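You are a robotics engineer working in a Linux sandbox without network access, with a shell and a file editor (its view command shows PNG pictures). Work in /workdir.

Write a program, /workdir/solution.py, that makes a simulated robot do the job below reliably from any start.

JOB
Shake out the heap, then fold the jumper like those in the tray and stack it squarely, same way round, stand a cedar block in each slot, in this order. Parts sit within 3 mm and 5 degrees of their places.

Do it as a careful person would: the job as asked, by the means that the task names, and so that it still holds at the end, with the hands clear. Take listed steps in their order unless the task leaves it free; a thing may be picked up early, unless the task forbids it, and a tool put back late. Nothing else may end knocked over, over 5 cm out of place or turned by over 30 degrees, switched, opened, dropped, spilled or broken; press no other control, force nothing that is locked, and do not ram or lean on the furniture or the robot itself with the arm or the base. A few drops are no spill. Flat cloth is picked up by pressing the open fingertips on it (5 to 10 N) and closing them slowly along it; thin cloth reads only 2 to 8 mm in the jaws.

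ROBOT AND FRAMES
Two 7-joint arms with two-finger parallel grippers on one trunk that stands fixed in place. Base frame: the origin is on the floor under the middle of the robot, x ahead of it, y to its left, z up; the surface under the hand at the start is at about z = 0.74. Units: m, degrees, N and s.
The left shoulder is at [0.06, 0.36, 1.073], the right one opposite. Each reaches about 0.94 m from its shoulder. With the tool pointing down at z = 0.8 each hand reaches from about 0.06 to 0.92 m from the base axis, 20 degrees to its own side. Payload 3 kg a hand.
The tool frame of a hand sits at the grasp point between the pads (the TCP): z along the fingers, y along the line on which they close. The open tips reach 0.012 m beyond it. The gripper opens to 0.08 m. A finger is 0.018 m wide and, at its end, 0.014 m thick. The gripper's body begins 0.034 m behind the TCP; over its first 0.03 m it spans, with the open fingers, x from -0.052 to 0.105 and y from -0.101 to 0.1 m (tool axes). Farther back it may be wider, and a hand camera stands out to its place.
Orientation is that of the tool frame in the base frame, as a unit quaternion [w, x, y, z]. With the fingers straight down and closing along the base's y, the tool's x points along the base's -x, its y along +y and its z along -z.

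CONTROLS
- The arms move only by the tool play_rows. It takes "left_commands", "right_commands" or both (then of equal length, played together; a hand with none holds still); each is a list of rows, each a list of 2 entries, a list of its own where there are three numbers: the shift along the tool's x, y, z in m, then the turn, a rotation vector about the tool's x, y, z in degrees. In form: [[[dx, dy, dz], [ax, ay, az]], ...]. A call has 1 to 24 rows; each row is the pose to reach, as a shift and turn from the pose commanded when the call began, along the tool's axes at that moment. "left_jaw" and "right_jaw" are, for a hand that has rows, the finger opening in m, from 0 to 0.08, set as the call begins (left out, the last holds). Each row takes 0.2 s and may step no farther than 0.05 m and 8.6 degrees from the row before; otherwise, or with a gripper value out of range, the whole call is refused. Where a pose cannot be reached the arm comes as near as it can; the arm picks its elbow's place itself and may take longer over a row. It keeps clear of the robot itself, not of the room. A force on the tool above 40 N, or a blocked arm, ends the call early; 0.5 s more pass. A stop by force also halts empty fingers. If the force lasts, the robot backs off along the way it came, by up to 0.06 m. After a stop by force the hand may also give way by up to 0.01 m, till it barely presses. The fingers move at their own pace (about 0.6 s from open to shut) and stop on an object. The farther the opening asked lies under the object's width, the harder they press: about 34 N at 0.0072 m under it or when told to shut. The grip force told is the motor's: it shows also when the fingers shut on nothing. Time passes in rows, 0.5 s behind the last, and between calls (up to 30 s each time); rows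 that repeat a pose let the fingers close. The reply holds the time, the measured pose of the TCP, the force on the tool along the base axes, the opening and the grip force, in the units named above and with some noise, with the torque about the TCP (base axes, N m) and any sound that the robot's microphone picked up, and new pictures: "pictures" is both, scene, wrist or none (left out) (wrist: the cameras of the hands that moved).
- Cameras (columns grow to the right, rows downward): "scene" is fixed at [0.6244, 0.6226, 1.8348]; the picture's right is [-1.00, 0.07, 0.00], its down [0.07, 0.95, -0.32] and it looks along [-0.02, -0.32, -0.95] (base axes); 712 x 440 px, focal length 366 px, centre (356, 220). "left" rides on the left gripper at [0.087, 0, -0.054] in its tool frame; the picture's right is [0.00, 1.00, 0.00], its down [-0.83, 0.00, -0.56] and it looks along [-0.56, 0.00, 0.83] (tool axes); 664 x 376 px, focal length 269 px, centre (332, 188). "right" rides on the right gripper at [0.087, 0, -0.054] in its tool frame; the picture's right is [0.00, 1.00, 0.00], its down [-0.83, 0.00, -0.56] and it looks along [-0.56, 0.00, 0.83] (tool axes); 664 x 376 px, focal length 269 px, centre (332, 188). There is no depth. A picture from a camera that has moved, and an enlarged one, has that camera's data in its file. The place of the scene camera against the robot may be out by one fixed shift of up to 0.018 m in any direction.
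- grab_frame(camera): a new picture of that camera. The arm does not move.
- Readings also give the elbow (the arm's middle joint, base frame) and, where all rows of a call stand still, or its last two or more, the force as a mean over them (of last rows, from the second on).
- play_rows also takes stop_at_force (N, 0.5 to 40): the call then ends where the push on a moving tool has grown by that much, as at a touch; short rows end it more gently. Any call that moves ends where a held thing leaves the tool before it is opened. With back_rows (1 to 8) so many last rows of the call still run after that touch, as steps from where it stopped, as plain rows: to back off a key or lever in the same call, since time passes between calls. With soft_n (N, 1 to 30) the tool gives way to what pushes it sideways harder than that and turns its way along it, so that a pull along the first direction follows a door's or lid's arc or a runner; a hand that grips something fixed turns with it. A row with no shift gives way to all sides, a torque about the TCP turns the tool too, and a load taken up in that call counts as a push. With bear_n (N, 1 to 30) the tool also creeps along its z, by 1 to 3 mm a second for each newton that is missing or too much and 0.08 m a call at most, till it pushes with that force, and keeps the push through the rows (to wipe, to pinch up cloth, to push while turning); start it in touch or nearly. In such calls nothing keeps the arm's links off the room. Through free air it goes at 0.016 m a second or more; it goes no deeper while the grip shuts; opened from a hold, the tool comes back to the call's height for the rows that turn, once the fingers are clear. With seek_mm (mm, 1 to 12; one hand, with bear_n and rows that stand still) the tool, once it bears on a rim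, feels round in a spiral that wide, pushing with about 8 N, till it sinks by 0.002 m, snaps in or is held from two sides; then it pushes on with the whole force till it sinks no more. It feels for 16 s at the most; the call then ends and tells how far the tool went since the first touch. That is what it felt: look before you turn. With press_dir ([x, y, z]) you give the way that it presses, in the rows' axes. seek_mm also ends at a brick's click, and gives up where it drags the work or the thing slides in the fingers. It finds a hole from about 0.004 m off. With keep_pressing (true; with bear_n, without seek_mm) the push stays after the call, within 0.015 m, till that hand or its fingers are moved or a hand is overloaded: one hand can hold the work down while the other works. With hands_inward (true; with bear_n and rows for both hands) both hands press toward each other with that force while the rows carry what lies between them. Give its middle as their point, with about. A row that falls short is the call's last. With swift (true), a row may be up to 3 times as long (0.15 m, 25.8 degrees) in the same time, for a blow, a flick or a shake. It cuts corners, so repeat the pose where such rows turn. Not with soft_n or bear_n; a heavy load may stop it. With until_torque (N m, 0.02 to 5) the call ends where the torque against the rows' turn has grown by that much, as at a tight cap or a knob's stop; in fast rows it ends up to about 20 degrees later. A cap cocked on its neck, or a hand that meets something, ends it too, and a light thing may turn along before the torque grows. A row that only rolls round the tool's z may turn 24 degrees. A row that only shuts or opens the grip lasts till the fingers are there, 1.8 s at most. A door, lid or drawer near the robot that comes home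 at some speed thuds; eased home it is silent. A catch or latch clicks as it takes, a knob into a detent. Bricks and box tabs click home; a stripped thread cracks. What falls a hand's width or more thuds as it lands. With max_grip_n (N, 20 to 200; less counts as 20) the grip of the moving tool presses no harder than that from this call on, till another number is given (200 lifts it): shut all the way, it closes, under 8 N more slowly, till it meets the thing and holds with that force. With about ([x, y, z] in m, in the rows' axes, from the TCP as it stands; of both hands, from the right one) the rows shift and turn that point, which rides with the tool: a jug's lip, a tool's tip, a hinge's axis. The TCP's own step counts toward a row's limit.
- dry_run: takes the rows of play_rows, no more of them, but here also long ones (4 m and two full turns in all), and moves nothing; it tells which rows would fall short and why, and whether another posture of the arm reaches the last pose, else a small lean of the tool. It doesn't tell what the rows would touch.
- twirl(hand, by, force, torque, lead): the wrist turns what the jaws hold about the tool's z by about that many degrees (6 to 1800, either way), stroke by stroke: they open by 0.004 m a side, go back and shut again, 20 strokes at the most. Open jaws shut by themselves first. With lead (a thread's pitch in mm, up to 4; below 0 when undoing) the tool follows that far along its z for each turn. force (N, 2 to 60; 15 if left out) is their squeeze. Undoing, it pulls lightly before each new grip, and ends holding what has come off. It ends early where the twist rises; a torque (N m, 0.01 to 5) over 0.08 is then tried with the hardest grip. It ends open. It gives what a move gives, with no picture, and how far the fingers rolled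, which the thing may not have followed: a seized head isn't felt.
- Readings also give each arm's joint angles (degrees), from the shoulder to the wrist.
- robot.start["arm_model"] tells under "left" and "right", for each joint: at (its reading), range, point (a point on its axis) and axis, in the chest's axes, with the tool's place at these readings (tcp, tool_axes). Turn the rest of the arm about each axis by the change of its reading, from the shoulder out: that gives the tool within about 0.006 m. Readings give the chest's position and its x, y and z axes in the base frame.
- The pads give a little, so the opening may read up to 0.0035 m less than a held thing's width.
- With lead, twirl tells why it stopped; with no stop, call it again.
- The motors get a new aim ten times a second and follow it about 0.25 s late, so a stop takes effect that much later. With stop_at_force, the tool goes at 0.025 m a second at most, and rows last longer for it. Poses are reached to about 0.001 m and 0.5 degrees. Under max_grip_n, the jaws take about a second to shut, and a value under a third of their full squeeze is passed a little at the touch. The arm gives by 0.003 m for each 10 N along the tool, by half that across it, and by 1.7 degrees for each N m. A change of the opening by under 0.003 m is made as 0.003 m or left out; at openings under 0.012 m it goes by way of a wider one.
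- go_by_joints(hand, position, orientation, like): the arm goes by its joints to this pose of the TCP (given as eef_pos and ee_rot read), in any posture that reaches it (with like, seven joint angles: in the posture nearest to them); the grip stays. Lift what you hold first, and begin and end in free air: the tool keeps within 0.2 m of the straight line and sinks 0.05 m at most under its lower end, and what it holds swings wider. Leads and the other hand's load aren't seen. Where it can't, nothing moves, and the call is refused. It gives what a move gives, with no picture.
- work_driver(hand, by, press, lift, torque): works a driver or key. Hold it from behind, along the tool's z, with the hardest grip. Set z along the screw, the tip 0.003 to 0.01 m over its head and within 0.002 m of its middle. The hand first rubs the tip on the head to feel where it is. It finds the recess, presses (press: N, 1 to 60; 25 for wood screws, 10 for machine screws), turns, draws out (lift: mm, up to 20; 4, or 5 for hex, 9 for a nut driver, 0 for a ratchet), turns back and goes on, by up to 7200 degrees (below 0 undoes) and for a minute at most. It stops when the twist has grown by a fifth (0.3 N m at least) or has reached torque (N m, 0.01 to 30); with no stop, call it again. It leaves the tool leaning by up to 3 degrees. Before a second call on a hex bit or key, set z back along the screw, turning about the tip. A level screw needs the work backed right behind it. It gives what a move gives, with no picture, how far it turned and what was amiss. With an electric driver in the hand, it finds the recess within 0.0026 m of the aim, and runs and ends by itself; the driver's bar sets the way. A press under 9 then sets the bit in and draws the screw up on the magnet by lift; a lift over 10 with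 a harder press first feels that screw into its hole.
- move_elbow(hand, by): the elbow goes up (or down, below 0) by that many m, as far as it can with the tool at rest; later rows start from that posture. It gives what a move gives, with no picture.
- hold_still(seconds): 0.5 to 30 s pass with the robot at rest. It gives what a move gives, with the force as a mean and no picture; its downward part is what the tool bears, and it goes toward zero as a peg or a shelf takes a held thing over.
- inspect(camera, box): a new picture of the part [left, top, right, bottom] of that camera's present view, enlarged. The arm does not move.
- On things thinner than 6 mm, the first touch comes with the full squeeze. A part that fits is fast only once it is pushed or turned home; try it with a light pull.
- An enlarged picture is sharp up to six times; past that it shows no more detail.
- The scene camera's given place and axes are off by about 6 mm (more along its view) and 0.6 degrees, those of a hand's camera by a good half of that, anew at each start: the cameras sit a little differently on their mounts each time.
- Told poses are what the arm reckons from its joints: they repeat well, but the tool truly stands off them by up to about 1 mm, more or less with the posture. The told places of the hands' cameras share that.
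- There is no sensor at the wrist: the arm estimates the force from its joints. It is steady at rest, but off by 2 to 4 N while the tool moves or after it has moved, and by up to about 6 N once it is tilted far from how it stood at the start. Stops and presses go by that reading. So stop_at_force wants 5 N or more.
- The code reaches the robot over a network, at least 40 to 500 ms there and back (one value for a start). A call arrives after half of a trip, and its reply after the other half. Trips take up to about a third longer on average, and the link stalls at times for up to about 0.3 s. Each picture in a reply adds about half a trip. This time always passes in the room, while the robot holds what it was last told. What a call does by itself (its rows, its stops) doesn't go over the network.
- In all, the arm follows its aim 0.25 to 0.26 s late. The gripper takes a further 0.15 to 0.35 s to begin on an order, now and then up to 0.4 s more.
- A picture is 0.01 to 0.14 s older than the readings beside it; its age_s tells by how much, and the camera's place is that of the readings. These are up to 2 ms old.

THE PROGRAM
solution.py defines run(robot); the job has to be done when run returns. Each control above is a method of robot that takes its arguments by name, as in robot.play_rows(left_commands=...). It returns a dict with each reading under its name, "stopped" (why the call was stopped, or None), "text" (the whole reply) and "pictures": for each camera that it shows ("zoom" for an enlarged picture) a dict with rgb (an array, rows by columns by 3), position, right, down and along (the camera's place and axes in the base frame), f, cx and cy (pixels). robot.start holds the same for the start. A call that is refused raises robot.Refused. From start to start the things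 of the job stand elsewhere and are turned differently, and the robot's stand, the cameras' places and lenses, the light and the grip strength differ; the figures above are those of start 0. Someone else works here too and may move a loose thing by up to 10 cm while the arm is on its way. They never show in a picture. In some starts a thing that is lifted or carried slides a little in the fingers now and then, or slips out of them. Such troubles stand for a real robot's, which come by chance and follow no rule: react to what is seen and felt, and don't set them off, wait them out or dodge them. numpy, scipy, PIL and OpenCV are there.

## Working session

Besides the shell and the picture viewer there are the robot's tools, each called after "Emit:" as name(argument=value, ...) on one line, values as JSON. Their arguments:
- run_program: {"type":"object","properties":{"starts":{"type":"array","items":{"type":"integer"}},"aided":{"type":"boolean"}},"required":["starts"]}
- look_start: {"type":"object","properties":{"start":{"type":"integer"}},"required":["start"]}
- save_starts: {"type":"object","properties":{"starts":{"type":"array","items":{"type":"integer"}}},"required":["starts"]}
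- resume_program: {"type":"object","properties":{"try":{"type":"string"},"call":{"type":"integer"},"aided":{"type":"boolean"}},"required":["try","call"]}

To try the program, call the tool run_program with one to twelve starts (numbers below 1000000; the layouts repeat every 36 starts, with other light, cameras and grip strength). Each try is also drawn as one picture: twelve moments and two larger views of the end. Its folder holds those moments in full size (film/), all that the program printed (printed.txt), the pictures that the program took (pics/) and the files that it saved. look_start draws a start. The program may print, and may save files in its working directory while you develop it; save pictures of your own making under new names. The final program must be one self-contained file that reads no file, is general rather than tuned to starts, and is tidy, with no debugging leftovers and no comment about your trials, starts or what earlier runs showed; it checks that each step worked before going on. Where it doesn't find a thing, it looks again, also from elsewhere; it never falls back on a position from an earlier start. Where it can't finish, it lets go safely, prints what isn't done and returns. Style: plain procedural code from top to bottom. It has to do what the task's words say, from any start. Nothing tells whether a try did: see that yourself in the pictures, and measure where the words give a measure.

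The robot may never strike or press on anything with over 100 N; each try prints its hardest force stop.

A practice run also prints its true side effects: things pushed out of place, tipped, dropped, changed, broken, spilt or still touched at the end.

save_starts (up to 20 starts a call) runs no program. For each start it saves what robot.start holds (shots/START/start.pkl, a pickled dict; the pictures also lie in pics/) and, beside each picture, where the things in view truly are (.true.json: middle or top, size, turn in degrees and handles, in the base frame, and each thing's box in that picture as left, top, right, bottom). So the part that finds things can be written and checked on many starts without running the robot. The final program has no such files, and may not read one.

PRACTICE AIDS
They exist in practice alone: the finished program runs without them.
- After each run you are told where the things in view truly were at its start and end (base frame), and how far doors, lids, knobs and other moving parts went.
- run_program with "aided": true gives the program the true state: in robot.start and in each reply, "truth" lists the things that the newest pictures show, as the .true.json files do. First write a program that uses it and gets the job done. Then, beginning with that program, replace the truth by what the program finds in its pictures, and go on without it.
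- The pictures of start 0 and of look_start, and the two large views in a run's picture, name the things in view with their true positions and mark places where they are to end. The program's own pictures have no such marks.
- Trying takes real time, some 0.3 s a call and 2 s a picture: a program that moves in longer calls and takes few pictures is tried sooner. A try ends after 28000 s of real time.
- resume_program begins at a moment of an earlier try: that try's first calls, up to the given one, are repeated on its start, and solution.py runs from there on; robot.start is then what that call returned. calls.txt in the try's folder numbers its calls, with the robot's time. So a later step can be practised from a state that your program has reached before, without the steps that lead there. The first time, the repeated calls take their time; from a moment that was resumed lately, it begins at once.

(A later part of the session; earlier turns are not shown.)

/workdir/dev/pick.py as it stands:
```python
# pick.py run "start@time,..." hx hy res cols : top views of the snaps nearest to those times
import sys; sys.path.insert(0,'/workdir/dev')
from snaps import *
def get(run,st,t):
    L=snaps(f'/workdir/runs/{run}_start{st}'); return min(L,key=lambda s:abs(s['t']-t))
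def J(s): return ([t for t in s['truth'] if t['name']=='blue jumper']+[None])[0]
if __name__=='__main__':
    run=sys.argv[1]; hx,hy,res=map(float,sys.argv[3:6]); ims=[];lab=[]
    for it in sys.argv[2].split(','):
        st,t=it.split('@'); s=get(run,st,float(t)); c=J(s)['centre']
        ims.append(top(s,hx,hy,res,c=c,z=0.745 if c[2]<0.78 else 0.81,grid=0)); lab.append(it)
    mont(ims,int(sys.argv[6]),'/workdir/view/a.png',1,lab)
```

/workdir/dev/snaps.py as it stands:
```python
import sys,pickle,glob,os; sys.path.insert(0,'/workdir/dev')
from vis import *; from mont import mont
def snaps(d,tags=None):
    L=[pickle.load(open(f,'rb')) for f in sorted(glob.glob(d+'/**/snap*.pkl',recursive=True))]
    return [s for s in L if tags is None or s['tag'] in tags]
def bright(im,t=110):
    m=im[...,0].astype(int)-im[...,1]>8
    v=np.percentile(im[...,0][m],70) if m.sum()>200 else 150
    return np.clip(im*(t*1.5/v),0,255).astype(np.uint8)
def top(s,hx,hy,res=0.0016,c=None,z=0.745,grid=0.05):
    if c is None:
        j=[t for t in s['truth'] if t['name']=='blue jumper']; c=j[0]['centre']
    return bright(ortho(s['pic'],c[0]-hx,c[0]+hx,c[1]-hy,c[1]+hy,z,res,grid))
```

```bash
cd /workdir && cat src/core.py src/main.py src/clothvision.py
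```

```text
import cv2
import numpy as np
from scipy import ndimage
from scipy.optimize import least_squares
from scipy.spatial.transform import Rotation

HANDS = ("left", "right")
SIDE = {"left": 1.0, "right": -1.0}
OTHER = {"left": "right", "right": "left"}
SHOULDER = {"left": np.array([0.06, 0.36, 1.073]), "right": np.array([0.06, -0.36, 1.073])}
ARM_SPAN = (0.235, 0.697)               # shoulder to wrist: nearly folded, nearly straight
TABLE = 0.74
TOUCH = TABLE + 0.012                   # the TCP with the fingertips on the table
CAMERA_ON_HAND = np.array([0.087, 0.0, -0.054])
HAND_BODY = np.array([[x, side * y, -0.034] for x, y in ((-0.052, 0.05), (-0.025, 0.1), (0.025, 0.1), (0.105, 0.05))
                      for side in (-1, 1)])
CELL = 0.002                            # the mesh of a map of the table
FINGERS_DOWN = Rotation.from_matrix(np.diag([-1.0, 1.0, -1.0]))

STATE = {}                              # the robot, its last reply and what has been measured


class Trouble(Exception):
    """A step did not work."""


class Missed(Trouble):
    """The fingers shut on nothing."""


def attempt(step, *arguments):
    """Runs a step that may fail without harm; tells whether it worked."""
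    try:
        step(*arguments)
        return True
    except Trouble as trouble:
        log("attempt", step.__name__, trouble)  # dev
        return False


def insist(step, *arguments):
    """Runs a step, and up to three times more if the fingers miss."""
    for _ in range(3):
        try:
            return step(*arguments)
        except Missed:
            log("missed", step.__name__)  # dev
            continue
    return step(*arguments)


# ---------------------------------------------------------------- poses
# A pose is [x, y, z, yaw, lean x, lean y]. Yaw is the way the hand's camera faces; the jaws
# close across it. The lean points where the fingers point, its length is the tilt in degrees.

def unit(v):
    v = np.asarray(v, float)
    return v / np.maximum(np.linalg.norm(v, axis=-1, keepdims=True), 1e-9)


def heading(degrees):
    return np.array([np.cos(np.radians(degrees)), np.sin(np.radians(degrees))])


def bearing(v):
    return float(np.degrees(np.arctan2(v[1], v[0])))


def across(v):
    return np.array([-v[1], v[0]])


def wrap(angle, period=360.0):
    return (angle + period / 2) % period - period / 2


def make_pose(xy, z, yaw=0.0, lean=(0.0, 0.0)):
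    return np.array([xy[0], xy[1], z, yaw, lean[0], lean[1]], float)


def shifted(pose, dx=0.0, dy=0.0, dz=0.0):
    return pose + np.array([dx, dy, dz, 0.0, 0.0, 0.0])


def at_height(pose, z):
    return shifted(pose, dz=z - pose[2])


def rotation(poses):
    yaw, x, y = np.asarray(poses)[..., 3:].T
    lean = Rotation.from_rotvec(np.array([y, -x, 0 * x]).T, degrees=True)
    return lean * Rotation.from_rotvec(np.array([0 * x, 0 * x, yaw]).T, degrees=True) * FINGERS_DOWN


def reading(hand, name):
    return np.array(STATE["reply"][hand + "_" + name], float)


def tool_turn(hand):
    return Rotation.from_quat(np.roll(reading(hand, "ee_rot"), -1))


def pose_of(hand):
    axes = tool_turn(hand).as_matrix()
    lean = unit(axes[:2, 2]) * np.degrees(np.arccos(np.clip(-axes[2, 2], -1, 1)))
    upright = Rotation.from_rotvec([-lean[1], lean[0], 0.0], degrees=True).as_matrix() @ axes
    last = STATE["yaw"][hand]
    position = reading(hand, "eef_pos")
    return make_pose(position, position[2], last + wrap(bearing(-upright[:2, 0]) - last), lean)


def stretch(hand, poses):
    """How far the wrist is from the shoulder with the tool at these poses."""
    tilt = np.radians(np.linalg.norm(poses[..., 4:], axis=-1, keepdims=True))
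    fingers = np.concatenate([unit(poses[..., 4:]) * np.sin(tilt), -np.cos(tilt)], -1)
    flange = poses[..., :3] - 0.207 * fingers - SHOULDER[hand]
    along = (flange * fingers).sum(-1)
    return np.hypot(along, np.linalg.norm(flange - along[..., None] * fingers, axis=-1) - 0.088)


def overreach(hand, poses):
    """How far these poses lie outside of what the arm can reach."""
    span = stretch(hand, np.asarray(poses))
    return np.maximum(np.maximum(span - ARM_SPAN[1], ARM_SPAN[0] - span), 0.0)


def within_reach(hand, poses, way=None):
    """The poses, leaned out or in (or along a given way) as far as the arm needs."""
    flat = np.atleast_2d(poses)
    outward = unit(flat[:, :2] - SHOULDER[hand][:2])
    way = outward if way is None else unit(way) * np.sign(outward @ way + 1e-9)[:, None]
    way = way * np.where(stretch(hand, flat) < ARM_SPAN[0], -1.0, 1.0)[:, None]
    tilts = np.arange(0.0, 80.0, 0.5)
    tried = np.repeat(flat[:, None], len(tilts), 1)
    tried[..., 4:] += way[:, None] * tilts[:, None]
    best = np.argmin(overreach(hand, tried) + 1e-4 * tilts, axis=1)
    return tried[np.arange(len(flat)), best].reshape(np.shape(poses))


def body_height(pose):
    """The height of the lowest corner of the gripper's body."""
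    return pose[2] + rotation(pose).apply(HAND_BODY)[:, 2].min()


def wrist_room(hand, xy, yaw):
    """Degrees left before the wrist's last joint meets its stop."""
    middle = bearing(np.asarray(xy[:2]) - SHOULDER[hand][:2]) - 45.0 * SIDE[hand]
    return 164.0 - abs(yaw - middle)


def jaw_yaws(hand, xy, closing, near=0.0):
    """The yaws at which the jaws close along this line, the nearest to a preferred yaw first."""
    options = [wrap(bearing(closing) - 90.0, 180.0) + 180.0 * k for k in (-1, 0, 1)]
    return sorted((y for y in options if wrist_room(hand, xy, y) > 20), key=lambda y: abs(y - near))


def tool_at(hand, angles):
    """The place and the axes of the tool at these joint angles."""
    model = STATE["robot"].start["arm_model"][hand]
    place, axes = np.array(model["tcp"]), np.array(model["tool_axes"]).T
    turns = np.array(model["axis"]) * (np.asarray(angles) - model["at"])[:, None]
    for point, turn in zip(model["point"][::-1], Rotation.from_rotvec(turns, degrees=True).as_matrix()[::-1]):
        place, axes = point + turn @ (place - point), turn @ axes
    return place + [0.0, 0.0, SHOULDER[hand][2]], axes


def easy_posture(hand, pose):
    """Joint angles for this pose with the elbow up and in one plane with the fingers."""
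    facing = bearing(pose[:2] - SHOULDER[hand][:2])
    guess = np.array([-SIDE[hand] * facing, 20, 0, 110, 0, 45, SIDE[hand] * (pose[3] - facing)])
    wanted = rotation(pose).as_matrix()

    def misfit(angles):
        place, axes = tool_at(hand, angles)
        return np.r_[1000 * (place - pose[:3]), 100 * (axes - wanted).ravel(),
                     0.1 * angles[4], 0.05 * angles[2], 0.002 * (angles - guess)]

    return least_squares(misfit, guess, method="lm", max_nfev=200).x


# ---------------------------------------------------------------- moving

def call(control, **arguments):
    """Calls one of the robot's controls and keeps its reply."""
    try:
        reply = getattr(STATE["robot"], control)(**arguments)
    except STATE["robot"].Refused as refusal:
        raise Trouble("the robot refuses: %s" % refusal) from None
    STATE["reply"] = {**STATE["reply"], "pictures": {}, **reply}
    return reply


def play(paths, jaw=None, **options):
    """One call: a list of poses for each hand, one a row; None keeps the hand where it is."""
    for hand, path in paths.items():
        origin, back = reading(hand, "eef_pos"), tool_turn(hand).inv()
        options[hand + "_commands"] = [
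            [[0.0] * 3, [0.0] * 3] if pose is None else
            [back.apply(pose[:3] - origin).tolist(),
             (back * rotation(pose)).as_rotvec(degrees=True).tolist()] for pose in path]
        if jaw and hand in jaw:
            options[hand + "_jaw"] = float(jaw[hand])
    reply = call("play_rows", **options)
    for hand in paths:
        STATE["yaw"][hand] = unwound_yaw(hand)
    trace(paths, options)  # dev
    return reply


def unwound_yaw(hand):
    """The hand's yaw, counted on the turn that the wrist is on."""
    STATE["yaw"][hand] = bearing(reading(hand, "eef_pos") - SHOULDER[hand]) - 45.0 * SIDE[hand]
    return pose_of(hand)[3]


def between(poses, places):
    return np.stack([np.interp(places, np.arange(len(poses)), column) for column in poses.T], -1)


def plan(goals, step):
    """Evenly paced rows through each hand's poses, and for each row how many it has passed."""
    legs = max(len(poses) for poses in goals.values())
    fine = np.linspace(0, legs, 30 * legs + 1)
    ways = {hand: within_reach(hand, between(np.array([pose_of(hand)] + list(poses)), fine))
            for hand, poses in goals.items()}
    cost = np.full(len(fine) - 1, 1e-6)
    for hand, way in ways.items():
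        way[0] = pose_of(hand)
        turns = rotation(way)
        cost = np.maximum(cost, np.linalg.norm(np.diff(way[:, :3], axis=0), axis=1) / step)
        cost = np.maximum(cost, np.degrees((turns[:-1].inv() * turns[1:]).magnitude()) / 7.6)
    total = np.r_[0.0, np.cumsum(cost)]
    marks = np.linspace(0, total[-1], int(np.ceil(total[-1])) + 1)[1:]
    places = np.interp(marks, total, np.arange(len(total)))
    return {hand: between(way, places) for hand, way in ways.items()}, (places / 30).astype(int)


def arrived(hand, pose):
    turn = np.degrees((tool_turn(hand).inv() * rotation(pose)).magnitude())
    return np.linalg.norm(reading(hand, "eef_pos") - pose[:3]) < 0.007 and turn < 4.0


def move(goals, step=0.045, hold=0, jaw=None, **options):
    """Takes each hand through its poses, in step with the other; a touch that is asked for ends the move."""
    goals = {hand: list(np.atleast_2d(poses)) for hand, poses in goals.items()}
    setbacks = 0
    while True:
        paths, passed = plan(goals, step)
        last = len(passed) + hold <= 24
        count = len(passed) if last else min(24, (len(passed) + 1) // 2)
        part = {h: list(path[:count]) + [path[-1]] * (hold * last) for h, path in paths.items()}
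        asked = {name: value for name, value in options.items() if last or name != "pictures"}
        reply = play(part, jaw, **asked)
        if reply["stopped"]:
            if "stop_at_force" in options:
                return reply
            raise Trouble(reply["stopped"].split(";")[0])
        if all(arrived(hand, path[-1]) for hand, path in part.items()):
            if last:
                return reply
            done = passed[count - 1]
        else:
            setbacks += 1
            if setbacks > 3:
                raise Trouble("an arm cannot follow its way")
            gaps = sum(np.linalg.norm(paths[h][:count, :3] - pose_of(h)[:3], axis=1) for h in paths)
            done = passed[np.argmin(gaps)]
        goals = {hand: poses[min(done, len(poses) - 1):] for hand, poses in goals.items()}


def swing(hand, pose):
    """Takes a hand to this pose by its joints, and the arm into an easy posture."""
    call("go_by_joints", hand=hand, position=pose[:3].tolist(),
         orientation=np.roll(rotation(pose).as_quat(), 1).tolist(), like=easy_posture(hand, pose).tolist())
    STATE["yaw"][hand] = unwound_yaw(hand)
    trace({hand: []}, {"goal": np.round(pose, 3).tolist()})  # dev


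def travel(hand, pose):
    """Takes a hand up from the table and through free air to this pose."""
    if pose_of(hand)[2] < 0.895:
        move({hand: at_height(pose_of(hand), 0.91)})
    pose = within_reach(hand, pose)
    if not (attempt(swing, hand, pose) and arrived(hand, pose)):
        move({hand: pose})


def set_jaws(jaw, rows=1, **options):
    return play({hand: [None] * rows for hand in jaw}, jaw, **options)


def arc(start, end, rise, count=12):
    """Poses on a bow from start to end."""
    angles = np.pi * np.arange(1, count + 1) / count
    shares = 0.5 * angles / np.pi + 0.25 * (1 - np.cos(angles))
    return [shifted(start + (end - start) * s, dz=rise * np.sin(a)) for s, a in zip(shares, angles)]


def rest_pose(hand):
    return make_pose((0.40, STATE["middle"] + 0.5 * SIDE[hand]), 1.1)


# ---------------------------------------------------------------- looking

def project(picture, points):
    d = np.asarray(points, float) - picture["position"]
    depth = np.maximum(d @ picture["along"], 1e-3)
    return np.stack([picture["cx"] + picture["f"] * (d @ picture["right"]) / depth,
                     picture["cy"] + picture["f"] * (d @ picture["down"]) / depth], -1)


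def sample(picture, image, points):
    """What an image of this picture's size holds at these points in the room; 0 outside it."""
    u, v = np.moveaxis(project(picture, points) - 0.5, -1, 0)
    return ndimage.map_coordinates(np.asarray(image, np.float32), [v, u], order=1, output=float)


def in_view(picture, points):
    """Whether these points show in a hand's picture, clear of its border and of the fingers."""
    u, v = np.moveaxis(project(picture, points), -1, 0)
    height, width = picture["rgb"].shape[:2]
    return (u > 4) & (u < width - 4) & (v > 4) & (v < 0.67 * height)


def corrected(picture, mount):
    """The picture with its camera shifted (m) and turned (radians) on its mount."""
    axes = np.array([picture["right"], picture["down"], picture["along"]])
    right, down, along = Rotation.from_rotvec(mount[3:]).as_matrix().T @ axes
    return dict(picture, position=picture["position"] + mount[:3] @ axes, right=right, down=down, along=along)


def grid(centre, half, z, cell):
    xs = centre[0] + np.arange(-half[0], half[0], cell)
    ys = centre[1] + np.arange(-half[1], half[1], cell)
    x, y = np.meshgrid(xs, ys, indexing="ij")
    return np.stack([x, y, np.full_like(x, z)], -1)


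def log_colours(picture):
    return np.moveaxis(np.log(cv2.GaussianBlur(picture["rgb"].astype(np.float32), (0, 0), 0.8) + 4.0), -1, 0)


def log_grey(picture):
    return np.log(picture["rgb"].astype(np.float32).sum(-1) + 10.0)


def is_blue(picture):
    r, g, b = log_colours(picture)
    return np.minimum(b - g, 0.5 * (b - r)) > 0.07


def is_green(picture):
    r, g, b = log_colours(picture)
    return (g - r > 0.03) & (g - b > 0.0)


def redness(picture):
    r, g, b = log_colours(picture)
    return r - 1.5 * g + 0.5 * b


def view_pose(hand, xy, height, yaw=0.0):
    """A pose from which the hand's camera sees this place from above, clear of the fingers."""
    poses = []
    for pitch in range(-24, 40, 2):
        pose = make_pose((0, 0), 0, yaw, heading(yaw) * pitch)
        back = heading(yaw) * height * np.tan(np.radians(pitch + 24))
        pose[:3] = np.r_[np.asarray(xy[:2]) - back, TABLE + height] - rotation(pose).apply(CAMERA_ON_HAND)
        poses.append(pose)
    return poses[np.argmin(overreach(hand, poses))]


def picture_of(hand):
    """The hand's picture at this moment."""
    if hand not in STATE["reply"]["pictures"]:
        call("grab_frame", camera=hand)
    return corrected(STATE["reply"]["pictures"][hand], STATE["mount"][hand])


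def look(hand, xy, height, yaw=0.0):
    """A picture of this place from above."""
    pose = view_pose(hand, xy, height, yaw)
    above = at_height(pose_of(hand), max(pose_of(hand)[2], min(pose[2], 0.92)))
    move({hand: [above, pose]}, hold=1, jaw={hand: 0.08}, pictures="wrist")
    snap(picture_of(hand))  # dev
    return picture_of(hand)
# ---------------------------------------------------------------- the job

def clear_away():
    """Sets down whatever the hands hold, puts the tray in its place and takes the hands away."""
    if holds_block():
        attempt(set_aside)
    put_down()
    if not attempt(return_tray):
        print("Not done: the tray is not back in its place.")
    for hand in HANDS:
        attempt(park, hand)


def run(robot):
    STATE.update(robot=robot, reply=robot.start, yaw=dict.fromkeys(HANDS, 0.0), mount={hand: np.zeros(6) for hand in HANDS})
    STATE["v"] = VAR[which(robot)]  # dev
    try:
        find_tray()
    except Trouble as trouble:
        print("Nothing is done: %s." % trouble)
        return
    STATE["home"] = STATE["tray"]
    choose_bench()
    log("bench", STATE["bench"], STATE.get("v"))  # dev
    left = "folding and stacking the jumper, standing the blocks"
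    try:
        for fault in fold_and_stack():
            print("Not done neatly: the jumper is stacked, but %s." % fault)
        left = "standing the blocks"
        stand_blocks()
    except Trouble as trouble:
        print("Not done: %s; %s." % (left, trouble))
    clear_away()
    log("done")  # dev
# ---------------------------------------------------------------- seeing the jumper
# The jumper's own x runs from its collar to its hem. A map is a grid of points and a mask.

LENGTH = 0.353
SHOULDER_LINE = np.linspace((0.008, 0.06), (0.04, 0.135), 12)
FLANK_LINE = np.linspace((0.185, 0.147), (0.25, 0.143), 12)


def cloth_map(picture, centre, half=(0.3, 0.5)):
    """The largest blue patch on the table, outside the tray."""
    points = grid(centre, half, TABLE + 0.004, CELL)
    blue = (sample(picture, is_blue(picture), points) > 0.5) & (points[..., 0] < STATE["home"][0] + 0.58)
    for height in (0.0, 0.08):
        on_ray = points + (picture["position"] - points) * height / (picture["position"][2] - TABLE)
        blue &= (abs(own(STATE["tray"], on_ray)) > TRAY_HALF + 0.01).any(-1)
    labels = ndimage.label(ndimage.binary_closing(ndimage.binary_opening(blue), iterations=2))[0]
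    sizes = np.bincount(labels.ravel(), minlength=2)[1:]
    if sizes.max() * CELL ** 2 < 0.006:
        raise Trouble("the jumper is not to be seen")
    return points[..., :2], labels == np.argmax(sizes) + 1


def covered(cloth):
    return cloth[0][cloth[1]]


def cloth_tip(cloth, way):
    """The narrow end that sticks out most this way: a point just inside it, and where it points."""
    points, mask = cloth
    inside = ndimage.distance_transform_edt(mask) * CELL
    radius = min(0.03, 0.8 * inside.max())
    reached = ndimage.distance_transform_edt(inside < radius) * CELL <= radius
    depth = np.zeros(mask.shape)
    for k in range(200):
        depth += CELL * (mask & ~reached)
        shape = cv2.getStructuringElement((cv2.MORPH_CROSS, cv2.MORPH_RECT)[k % 2], (3, 3))
        reached = (cv2.dilate(reached.astype(np.uint8), shape) > 0) & mask
    labels, count = ndimage.label(depth > 0, np.ones((3, 3)))
    ends = []
    for k in range(1, count + 1):
        part, deep = points[labels == k], depth[labels == k]
        end = part[deep > deep.max() - 0.022].mean(0)
        ends.append((end @ way + 3 * min(deep.max(), 0.03), end))
    if not ends:
        raise Trouble("no end of the jumper sticks out")
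    end = max(ends, key=lambda scored: scored[0])[1]
    return end, unit(end - points[mask & (np.linalg.norm(points - end, axis=-1) < 0.07)].mean(0))


def hem_corners(cloth):
    """The corners of the edge that lies nearest to the robot, for each hand."""
    points = covered(cloth)
    points = points[abs(points[:, 1] - points[:, 1].mean()) < 0.17]
    points = points[points[:, 0] < points[:, 0].min() + 0.07]
    return {hand: points[np.argmax(SIDE[hand] * points[:, 1] - points[:, 0])] for hand in HANDS}


def far_fold(cloth, place):
    """The place of the doubled jumper's fold, which is its far edge between the sleeves."""
    points = own(place, covered(cloth))
    vs = np.linspace(-0.08, 0.08, 17)
    us = [np.max(points[abs(points[:, 1] - v) < 0.003, 0], initial=0.0) for v in vs]
    slope, distance = np.polyfit(vs, us, 1)
    return np.r_[placed(place, (distance, 0.0)), place[2] - np.degrees(np.arctan(slope))]


def fit_lines(cloth, place, line, turns):
    """The place at which a line and its mirror image lie on the cloth's edge, and how far each stays off it."""
    points, mask = cloth
    distance = (ndimage.distance_transform_edt(~mask) - ndimage.distance_transform_edt(mask)) * CELL
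    shifts = grid((0.0, 0.0), (0.035, 0.035), 0.0, 0.001).reshape(-1, 3)[:, :2]
    fits = []
    for turn in turns:
        lines = placed((0.0, 0.0, turn), np.array([line, line * [1, -1]]))
        cells = (placed(place, lines + shifts[:, None, None]) - points[0, 0]) / CELL
        errors = abs(ndimage.map_coordinates(distance, np.moveaxis(cells, -1, 0), order=1, mode="nearest"))
        costs = (errors ** 2).mean((1, 2)) + shifts ** 2 @ [0.002, 0.002] + (0.0001 * turn) ** 2
        fits.append((costs.min(), placed(place, shifts[np.argmin(costs)]), errors[np.argmin(costs)].mean(-1)))
    return min(fits, key=lambda fit: fit[0])[1:]


def fit_body(cloth, guess):
    """The place of the flat jumper near a guess, and how far its shoulders and its flanks are off the cloth's edge."""
    collar, shoulders = fit_lines(cloth, guess, SHOULDER_LINE, range(-8, 9, 2))
    waist, flanks = fit_lines(cloth, guess, FLANK_LINE, [0])
    way = placed(np.r_[waist, guess[2]], (FLANK_LINE[:, 0].mean(), 0.0)) - collar
    return np.r_[collar, bearing(way)], shoulders, flanks


def front_seam(picture, collar, z, reach):
    """How clearly the deep seam of the collar's front shows near a place, and how far from that place."""
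    shades = sample(picture, log_grey(picture), placed(collar, grid((0.03, 0.0), (0.08, 0.1), z, 0.0005)))
    shades = ndimage.gaussian_filter(shades, 1.0)
    shifts = grid((0.0, 0.0), (reach, reach), 0.0, 0.001).reshape(-1, 3)[:, :2]
    found = []
    for radius in np.arange(0.034, 0.066, 0.004):
        rays = heading(np.linspace(-2.2, 2.2, 45) / radius).T[:, None]
        bows = rays * (radius + np.array([[-0.0025], [0.0], [0.0025]])) + [0.055 - radius, 0.0]
        rows, columns = np.moveaxis(np.rint((bows + shifts[:, None, None] + [0.05, 0.1]) / 0.0005).astype(int), -1, 0)
        inner, seam, outer = np.moveaxis(shades[rows, columns], -1, 0)
        dips = np.percentile(np.minimum(inner, outer) - seam, 35, axis=1)
        found.append((dips.max(), shifts[np.argmax(dips)]))
    return max(found, key=lambda bow: bow[0])


def edge_at(cloth, place, side, u):
    """How far the cloth reaches to one side of a place's middle line, at this distance along it."""
    points = own(place, covered(cloth))
    return np.max(side * points[abs(points[:, 0] - u) < 0.008, 1], initial=0.0)


def near_edge(cloth, place, v):
    """Where along a place the cloth begins, at this distance from its middle line."""
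    points = own(place, covered(cloth))
    return np.min(points[abs(points[:, 1] - v) < 0.008, 0], initial=points[:, 0].max())


def middle_line(cloth, turn):
    """The place of the near end of the folded cloth's middle line, and the cloth's length."""
    place = np.r_[covered(cloth).mean(0), turn]
    points = own(place, covered(cloth))
    low, high = np.percentile(points[:, 0], [0.2, 99.8])
    near, far = (points[abs(points[:, 0] - low - share * (high - low)) < 0.04].mean(0) for share in (0.25, 0.78))
    way = unit(far - near)
    return np.r_[placed(place, near + way * (low - near[0])), turn + bearing(way)], high - low


def widths(cloth, place, length):
    """The widths of the folded cloth along its middle line."""
    return np.array([edge_at(cloth, place, 1.0, u) + edge_at(cloth, place, -1.0, u)
                     for u in np.arange(0.045, length - 0.02, 0.015)])
```

```bash
cd /workdir && cat dev/exp11.py dev/exp_common.py dev/mk.sh dev/b.sh dev/logs.sh; cat tmp/t11.py; cat dev/sheet.py
```

```text
def var(drape,cuff,pinch,sweep,redo=0): return dict(drape=drape,cuff=cuff,pinch=pinch,sweep=sweep,rounds=1,time=360,redo=redo,tries=3)
P1=(0.012,0.045); P2=(0.018,0.056); C1=(0.29,0.045); C2=(0.30,0.02); C3=(0.305,-0.005)
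VAR={0:var(-40,C1,P1,0.18),34:var(-30,C2,P2,0.172,1),21:var(-40,C3,P1,0.18),28:var(-45,C2,P1,0.18,1),
     13:var(-30,C3,P2,0.172),2:var(-40,C1,P2,0.18,1),17:var(-30,C2,P1,0.172),1:var(-30,C1,P1,0.172),
     15:var(-40,C3,P1,0.18,1),22:var(-30,C1,P2,0.172),9:var(-40,C2,P2,0.18),30:var(-35,C3,P2,0.18)}
_stand=stand_blocks
def stand_blocks():
    if STATE['v']['redo']: start_over(); log('over'); shake_out(STATE['bench'])
    else: _stand()
import time, json, pickle
STARTS=__STARTS__
def fmt(x):
    if isinstance(x,np.ndarray): return str(np.round(x,4).tolist())
    if isinstance(x,(float,np.floating)): return '%.4f'%x
    if isinstance(x,dict): return '{'+', '.join('%s: %s'%(k,fmt(v)) for k,v in x.items())+'}'
    if isinstance(x,(list,tuple)): return '['+', '.join(fmt(v) for v in x)+']'
    return str(x)
def log(*a):
    with open('log.txt','a') as f: f.write('%6.1f %s\n'%(STATE['reply']['t'],' '.join(fmt(x) for x in a)))
def which(robot):
    p=np.array(robot.start['left_eef_pos']+robot.start['right_eef_pos'])
    return min(STARTS,key=lambda s:np.abs(np.array(STARTS[s])-p).sum())
def thing(name,r=None): return [t for t in (r or STATE['reply']).get('truth',[]) if t['name']==name]
def trace(paths,options):
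    r=STATE['reply']; STATE['calls']=STATE.get('calls',0)+1
    short=[l for l in r['text'].split('\n') if 'out of reach' in l or 'sound' in l]
    import sys; f=sys._getframe(2); names=[]
    while f and len(names)<3: names.append(f.f_code.co_name); f=f.f_back
    with open('trace.txt','a') as o:
        o.write('%3d %6.1f %s n%d %s'%(STATE['calls'],r['t'],'<'.join(names),len(next(iter(paths.values()))),{k:v for k,v in options.items() if 'commands' not in k}))
        for h in paths: o.write(' | %s %s F%s w%.4f q%s'%(h[0],np.round(pose_of(h),3).tolist()[:3]+np.round(pose_of(h)[3:]).astype(int).tolist(),r[h+'_ft_force'],r[h+'_width'],np.round(r[h+'_joint angles']).astype(int).tolist()))
        o.write(' %s %s\n'%('STOP '+r['stopped'][:110] if r['stopped'] else '','SHORT %s'%short if short else ''))
def rep(tag):
    r=STATE['reply']; log(tag,r['stopped'],*[f"{h[0]}:{r[h+'_eef_pos']} F{r[h+'_ft_force']} w{r[h+'_width']}" for h in HANDS])
def snap(pic,tag=None,**more):
    import sys
    f=sys._getframe(1)
    while tag is None:
        if f.f_code.co_name not in ('look','<listcomp>','<dictcomp>'): tag=f.f_code.co_name
        f=f.f_back
    k=STATE['snap']=STATE.get('snap',0)+1
    pickle.dump(dict(more,tag=tag,pic=pic,truth=STATE['reply'].get('truth'),t=STATE['reply']['t'],tray=STATE.get('tray'),poses={h:pose_of(h) for h in HANDS}),open('snap%03d_%s.pkl'%(k,tag),'wb'))
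#!/bin/bash
cd /workdir; dev/b.sh src/clothvision.py src/cloth.py src/blockvision.py src/blocks.py dev/exp_common.py dev/$1.py src/main.py; python3 dev/lint.py
#!/bin/bash
cd /workdir; python3 dev/build.py src/core.py src/tray.py src/survey.py "$@"
#!/bin/bash
# logs.sh run starts...
r=$1; shift
for s in "$@"; do echo "== $s $(grep -m1 -o '{drape.*\|{.*}' /workdir/runs/${r}_start$s/log.txt | head -1 | cut -c1-110)"; grep -E "missed|trouble|attempt|twisted| flat | stack |round|over$| pack |done" /workdir/runs/${r}_start$s/log.txt | sed 's/\[{name.*//' | cut -c1-150; done
import sys; sys.path.insert(0,'/workdir/dev')
from pick import *
import re,cv2
run=sys.argv[1]; fn=sys.argv[3]; ims=[];lab=[]
for st in sys.argv[2].split(','):
    L=snaps(f'/workdir/runs/{run}_start{st}')
    for l in open(f'/workdir/runs/{run}_start{st}/trace.txt'):
        if 'set_jaws<pinch<'+fn not in l: continue
        t=float(l.split()[1]); s=[x for x in L if x['t']<t and x['tag']=='see_jumper'][-1]
        H=re.findall(r'\| (\w) (\[.*?\]) F\[.*?\] w([\d.]+)',l)
        P=[np.array(eval(h[1])) for h in H]; c=np.mean(P,0)[:2]+[0.02,0]
        res=0.0006; hx,hy=0.07,0.12
        im=top(s,hx,hy,res,c=c,z=0.745,grid=0).copy()
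        for h,p in zip(H,P):
            tip=p[:2]+0.012*np.sin(np.radians(p[4:6])); a=np.radians(p[3]); f=np.array([np.cos(a),np.sin(a)]); g=np.array([-f[1],f[0]])
            for sg in(-1,1):
                q=[tip+sg*g*d+f*e for d,e in((0.0225,-0.009),(0.0225,0.009),(0.0365,0.009),(0.0365,-0.009))]
                q=np.array([[(c[1]+hy-v[1])/res,(c[0]+hx-v[0])/res] for v in q]).astype(np.int32)
                cv2.polylines(im,[q],True,(255,0,0) if float(h[2])<0.0009 else (255,255,0),1)
        ims.append(im); lab.append(f"{st} {t:.0f} "+' '.join('%.1f/%.0f'%(1000*float(h[2]),1000*(p[2]-0.754)) for h,p in zip(H,P)))
mont(ims,4,'/workdir/view/a.png',1,lab)
# sheet.py run starts tags [hx hy res cols]: top views, one start per row
import sys; sys.path.insert(0,'/workdir/dev')
from snaps import *
import re
run=sys.argv[1]; starts=sys.argv[2].split(','); tags=sys.argv[3].split(',')
hx,hy,res=map(float,sys.argv[4:7]) if len(sys.argv)>4 else (0.25,0.25,0.0026)
cols=int(sys.argv[7]) if len(sys.argv)>7 else 10; flow=len(sys.argv)>8
ims=[];lab=[]
for st in starts:
    n=0
    for f in sorted(glob.glob(f'/workdir/runs/{run}_start{st}/snap*.pkl')):
        s=pickle.load(open(f,'rb'))
        if s['tag'] not in tags and tags!=['all']: continue
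        j=[t for t in (s['truth'] or []) if t['name']=='blue jumper']
        c=j[0]['centre'] if j else s.get('spot',s['tray'])
        z=0.745 if c[2]<0.78 or not j else 0.81
        try: ims.append(top(s,hx,hy,res,c=c,z=z,grid=0))
        except Exception as e: ims.append(np.zeros((10,10,3),np.uint8))
        lab.append(f"{st} {s['tag'][:9]} {s['t']:.0f}"); n+=1
    while n%cols and not flow: ims.append(np.zeros((10,10,3),np.uint8)); lab.append(''); n+=1
mont(ims,cols,'/workdir/view/a.png',1,lab)
```

```bash
cd /workdir && python3 tmp/t11.py 015 0,17,15 take_shoulders; dev/logs.sh 015 0 17 21 30 28 2 34 15
```

```text
== 0 {drape: -40, cuff: [0.2900, 0.0450], pinch: [0.0120, 0.0450], sweep: 0.1800, rounds: 1, time: 360, redo: 0, tr
  12.9 bench [0.4624, 0.3395] {drape: -40, cuff: [0.2900, 0.0450], pinch: [0.0120, 0.0450], sweep: 0.1800, rounds: 1, time: 360, redo: 0, tries: 3}
  83.7 twisted False
 106.4 trouble an arm cannot follow its way
 177.2 twisted True
 207.9 flat [0.3952, 0.3592, 1.1021] [0.02, -0.005] 0.7690 [0.0066, 0.0055] [0.0082, 0.009] 
 321.1 missed take_shoulders
 346.9 missed take_shoulders
 377.6 missed take_shoulders
 411.4 round trouble no cloth is between the pads
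 411.4 round 0 no cloth is between the pads
 421.8 done
== 17 {drape: -30, cuff: [0.3000, 0.0200], pinch: [0.0120, 0.0450], sweep: 0.1720, rounds: 1, time: 360, redo: 0, tr
  11.9 bench [0.52, 0.16] {drape: -30, cuff: [0.3000, 0.0200], pinch: [0.0120, 0.0450], sweep: 0.1720, rounds: 1, time: 360, redo: 0, tries: 3}
  82.6 twisted True
 113.7 flat [0.44, 0.1479, 4.7248] [0.013, -0.017] 1.4285 [0.0024, 0.0015] [0.0016, 0.0028] 
 234.9 missed take_shoulders
 261.7 missed take_shoulders
 288.1 missed take_shoulders
 316.3 round trouble no cloth is between the pads
 316.3 round 0 no cloth is between the pads
 327.1 done
== 21 {drape: -40, cuff: [0.3050, -0.0050], pinch: [0.0120, 0.0450], sweep: 0.1800, rounds: 1, time: 360, redo: 0, t
  15.7 bench [0.52, -0.11] {drape: -40, cuff: [0.3050, -0.0050], pinch: [0.0120, 0.0450], sweep: 0.1800, rounds: 1, time: 360, redo: 0, tries: 3}
  50.5 trouble the left hand holds no cuff
 101.0 trouble the left hand holds no cuff
 145.9 trouble the left hand holds no cuff
 159.7 round trouble the jumper does not come to lie flat
 159.7 round 0 the jumper does not come to lie flat
 169.6 done
== 30 {drape: -35, cuff: [0.3050, -0.0050], pinch: [0.0180, 0.0560], sweep: 0.1800, rounds: 1, time: 360, redo: 0, t
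  12.2 bench [0.52, -0.0224] {drape: -35, cuff: [0.3050, -0.0050], pinch: [0.0180, 0.0560], sweep: 0.1800, rounds: 1, time: 360, redo: 0, tries: 3}
  80.0 trouble the hem does not lie straight
 148.2 twisted True
 177.0 flat [0.4338, -0.0404, -0.6779] [0.028, 0.001] -2.3060 [0.004, 0.0033] [0.0014, 0.0028] 
 331.5 pack [0.7032, -0.0525, -1.8476] [0.1735, 0.1833] 0.8674 
 376.8 stack 0.0485 0.0200 0.0180 0.0138 [-0.0023, -0.0030, 0.0074, -0.0000] 
 376.8 round 0 []
 540.1 done
== 28 {drape: -45, cuff: [0.3000, 0.0200], pinch: [0.0120, 0.0450], sweep: 0.1800, rounds: 1, time: 360, redo: 1, tr
  13.6 bench [0.52, 0.0296] {drape: -45, cuff: [0.3000, 0.0200], pinch: [0.0120, 0.0450], sweep: 0.1800, rounds: 1, time: 360, redo: 1, tries: 3}
  77.5 twisted False
 104.9 flat [0.4459, 0.0042, 4.1343] [0.02, -0.019] 4.1999 [0.0015, 0.001] [0.0046, 0.0037] 
 249.5 pack [0.7201, 0.0187, 1.7899] [0.1809, 0.1956] 0.9252 
 299.6 stack 0.0670 0.0190 -0.0060 0.0118 [-0.0020, -0.0060, 0.0120, 0.0020] 
 299.6 round 0 []
 318.8 attempt find_jumper the jumper is not to be seen
 378.9 over
 411.8 trouble the jumper is not to be seen
 454.7 trouble the jumper is not to be seen
 503.4 trouble the jumper is not to be seen
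 521.6 done
== 2 {drape: -40, cuff: [0.2900, 0.0450], pinch: [0.0180, 0.0560], sweep: 0.1800, rounds: 1, time: 360, redo: 1, tr
  11.3 bench [0.52, 0.0796] {drape: -40, cuff: [0.2900, 0.0450], pinch: [0.0180, 0.0560], sweep: 0.1800, rounds: 1, time: 360, redo: 1, tries: 3}
  73.8 twisted True
 103.5 flat [0.421, 0.1107, -4.0545] [0.01, -0.007] -3.0056 [0.0024, 0.0022] [0.0026, 0.0024] 
 224.4 pack [0.6788, 0.091, -5.1944] [0.174, 0.1965] 0.9400 
 274.0 stack -0.0002 0.0150 -0.0010 0.0172 [-0.0020, 0.0000, -0.0040, 0.0060] 
 274.0 round 0 [its collar does not show in the middle]
 292.4 attempt find_jumper the jumper is not to be seen
 329.9 over
 360.5 trouble the jumper is not to be seen
 407.1 trouble the jumper is not to be seen
 480.5 twisted True
 510.0 flat [0.5234, 0.1271, -2.2211] [0.03, -0.006] 1.9605 [0.0032, 0.0038] [0.0017, 0.0012] 
 521.2 done
== 34 {drape: -30, cuff: [0.3000, 0.0200], pinch: [0.0180, 0.0560], sweep: 0.1720, rounds: 1, time: 360, redo: 1, tr
  13.5 bench [0.4805, 0.2787] {drape: -30, cuff: [0.3000, 0.0200], pinch: [0.0180, 0.0560], sweep: 0.1720, rounds: 1, time: 360, redo: 1, tries: 3}
  83.9 twisted False
 113.2 flat [0.4308, 0.2813, 0.5357] [0.022, -0.027] 6.5440 [0.0026, 0.0029] [0.0032, 0.0031] 
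 254.7 pack [0.7087, 0.2835, 3.0128] [0.177, 0.1757] 0.9127 
 309.8 stack 0.0549 0.0070 0.0010 0.0096 [-0.0020, -0.0048, 0.0020, 0.0160] 
 309.8 round 0 []
 332.3 attempt find_jumper the jumper is not to be seen
 375.4 over
 406.2 trouble the jumper is not to be seen
 493.0 twisted True
 526.3 flat [0.3955, 0.2909, -2.5712] [0.019, -0.007] 3.4946 [0.0046, 0.0023] [0.0028, 0.0021] 
 555.5 trouble the left hand holds no cuff
 578.7 done
== 15 {drape: -40, cuff: [0.3050, -0.0050], pinch: [0.0120, 0.0450], sweep: 0.1800, rounds: 1, time: 360, redo: 1, t
  11.7 bench [0.52, 0.1792] {drape: -40, cuff: [0.3050, -0.0050], pinch: [0.0120, 0.0450], sweep: 0.1800, rounds: 1, time: 360, redo: 1, tries: 3}
  81.8 twisted False
 112.5 flat [0.4328, 0.1729, 1.155] [0.019, -0.019] 4.8808 [0.0014, 0.0018] [0.002, 0.001] 
 208.3 missed take_shoulders
 248.4 pack [0.6849, 0.1841, 6.3402] [0.1763, 0.1972] 0.9196 
 297.4 stack 0.0418 0.0190 0.0050 0.0142 [-0.0040, 0.0025, 0.0020, 0.0040] 
 297.4 round 0 []
 317.8 attempt find_jumper the jumper is not to be seen
 360.9 over
 387.9 trouble the left hand holds no cuff
 465.7 twisted True
 493.5 flat [0.4578, 0.1464, 3.3781] [0.014, -0.012] 1.4879 [0.0014, 0.0026] [0.0012, 0.0025] 
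 504.9 done
```

View /workdir/view/a.png

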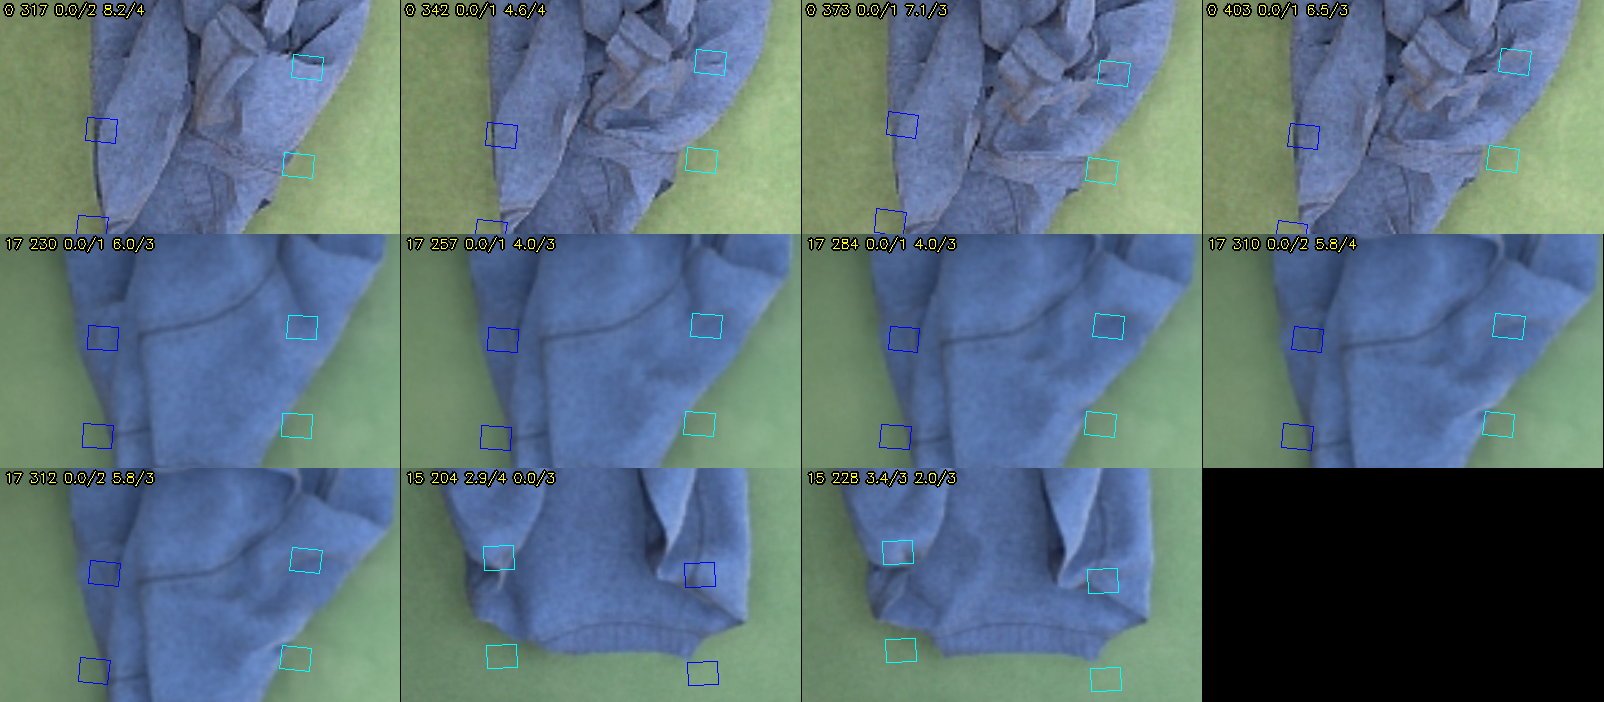

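```bash
cd /workdir && cat tmp/t10.py; python3 dev/sheet.py 015 0,17,22,2 see_jumper 0.27 0.36 0.0036 8 flow
```

```text
import sys; sys.path.insert(0,'/workdir/dev')
from pick import *
import re
run=sys.argv[1]; cols=int(sys.argv[3]); ims=[];lab=[]
for st in sys.argv[2].split(','):
    L=snaps(f'/workdir/runs/{run}_start{st}')
    k=max(i for i,s in enumerate(L) if s['tag']=='shake_out')
    S=[L[k-1]]+[s for s in L[k+1:] if s['tag']=='see_jumper']
    c=np.array(J(S[0])['centre']); 
    S=S[:cols]
    for s in S:
        ims.append(top(s,0.23,0.2,0.0018,c=c,z=0.745,grid=0)); lab.append(f"{st} {s['t']:.0f}")
    for _ in range(cols-len(S)): ims.append(np.zeros((10,10,3),np.uint8)); lab.append('')
mont(ims,cols,'/workdir/view/a.png',1,lab)
```

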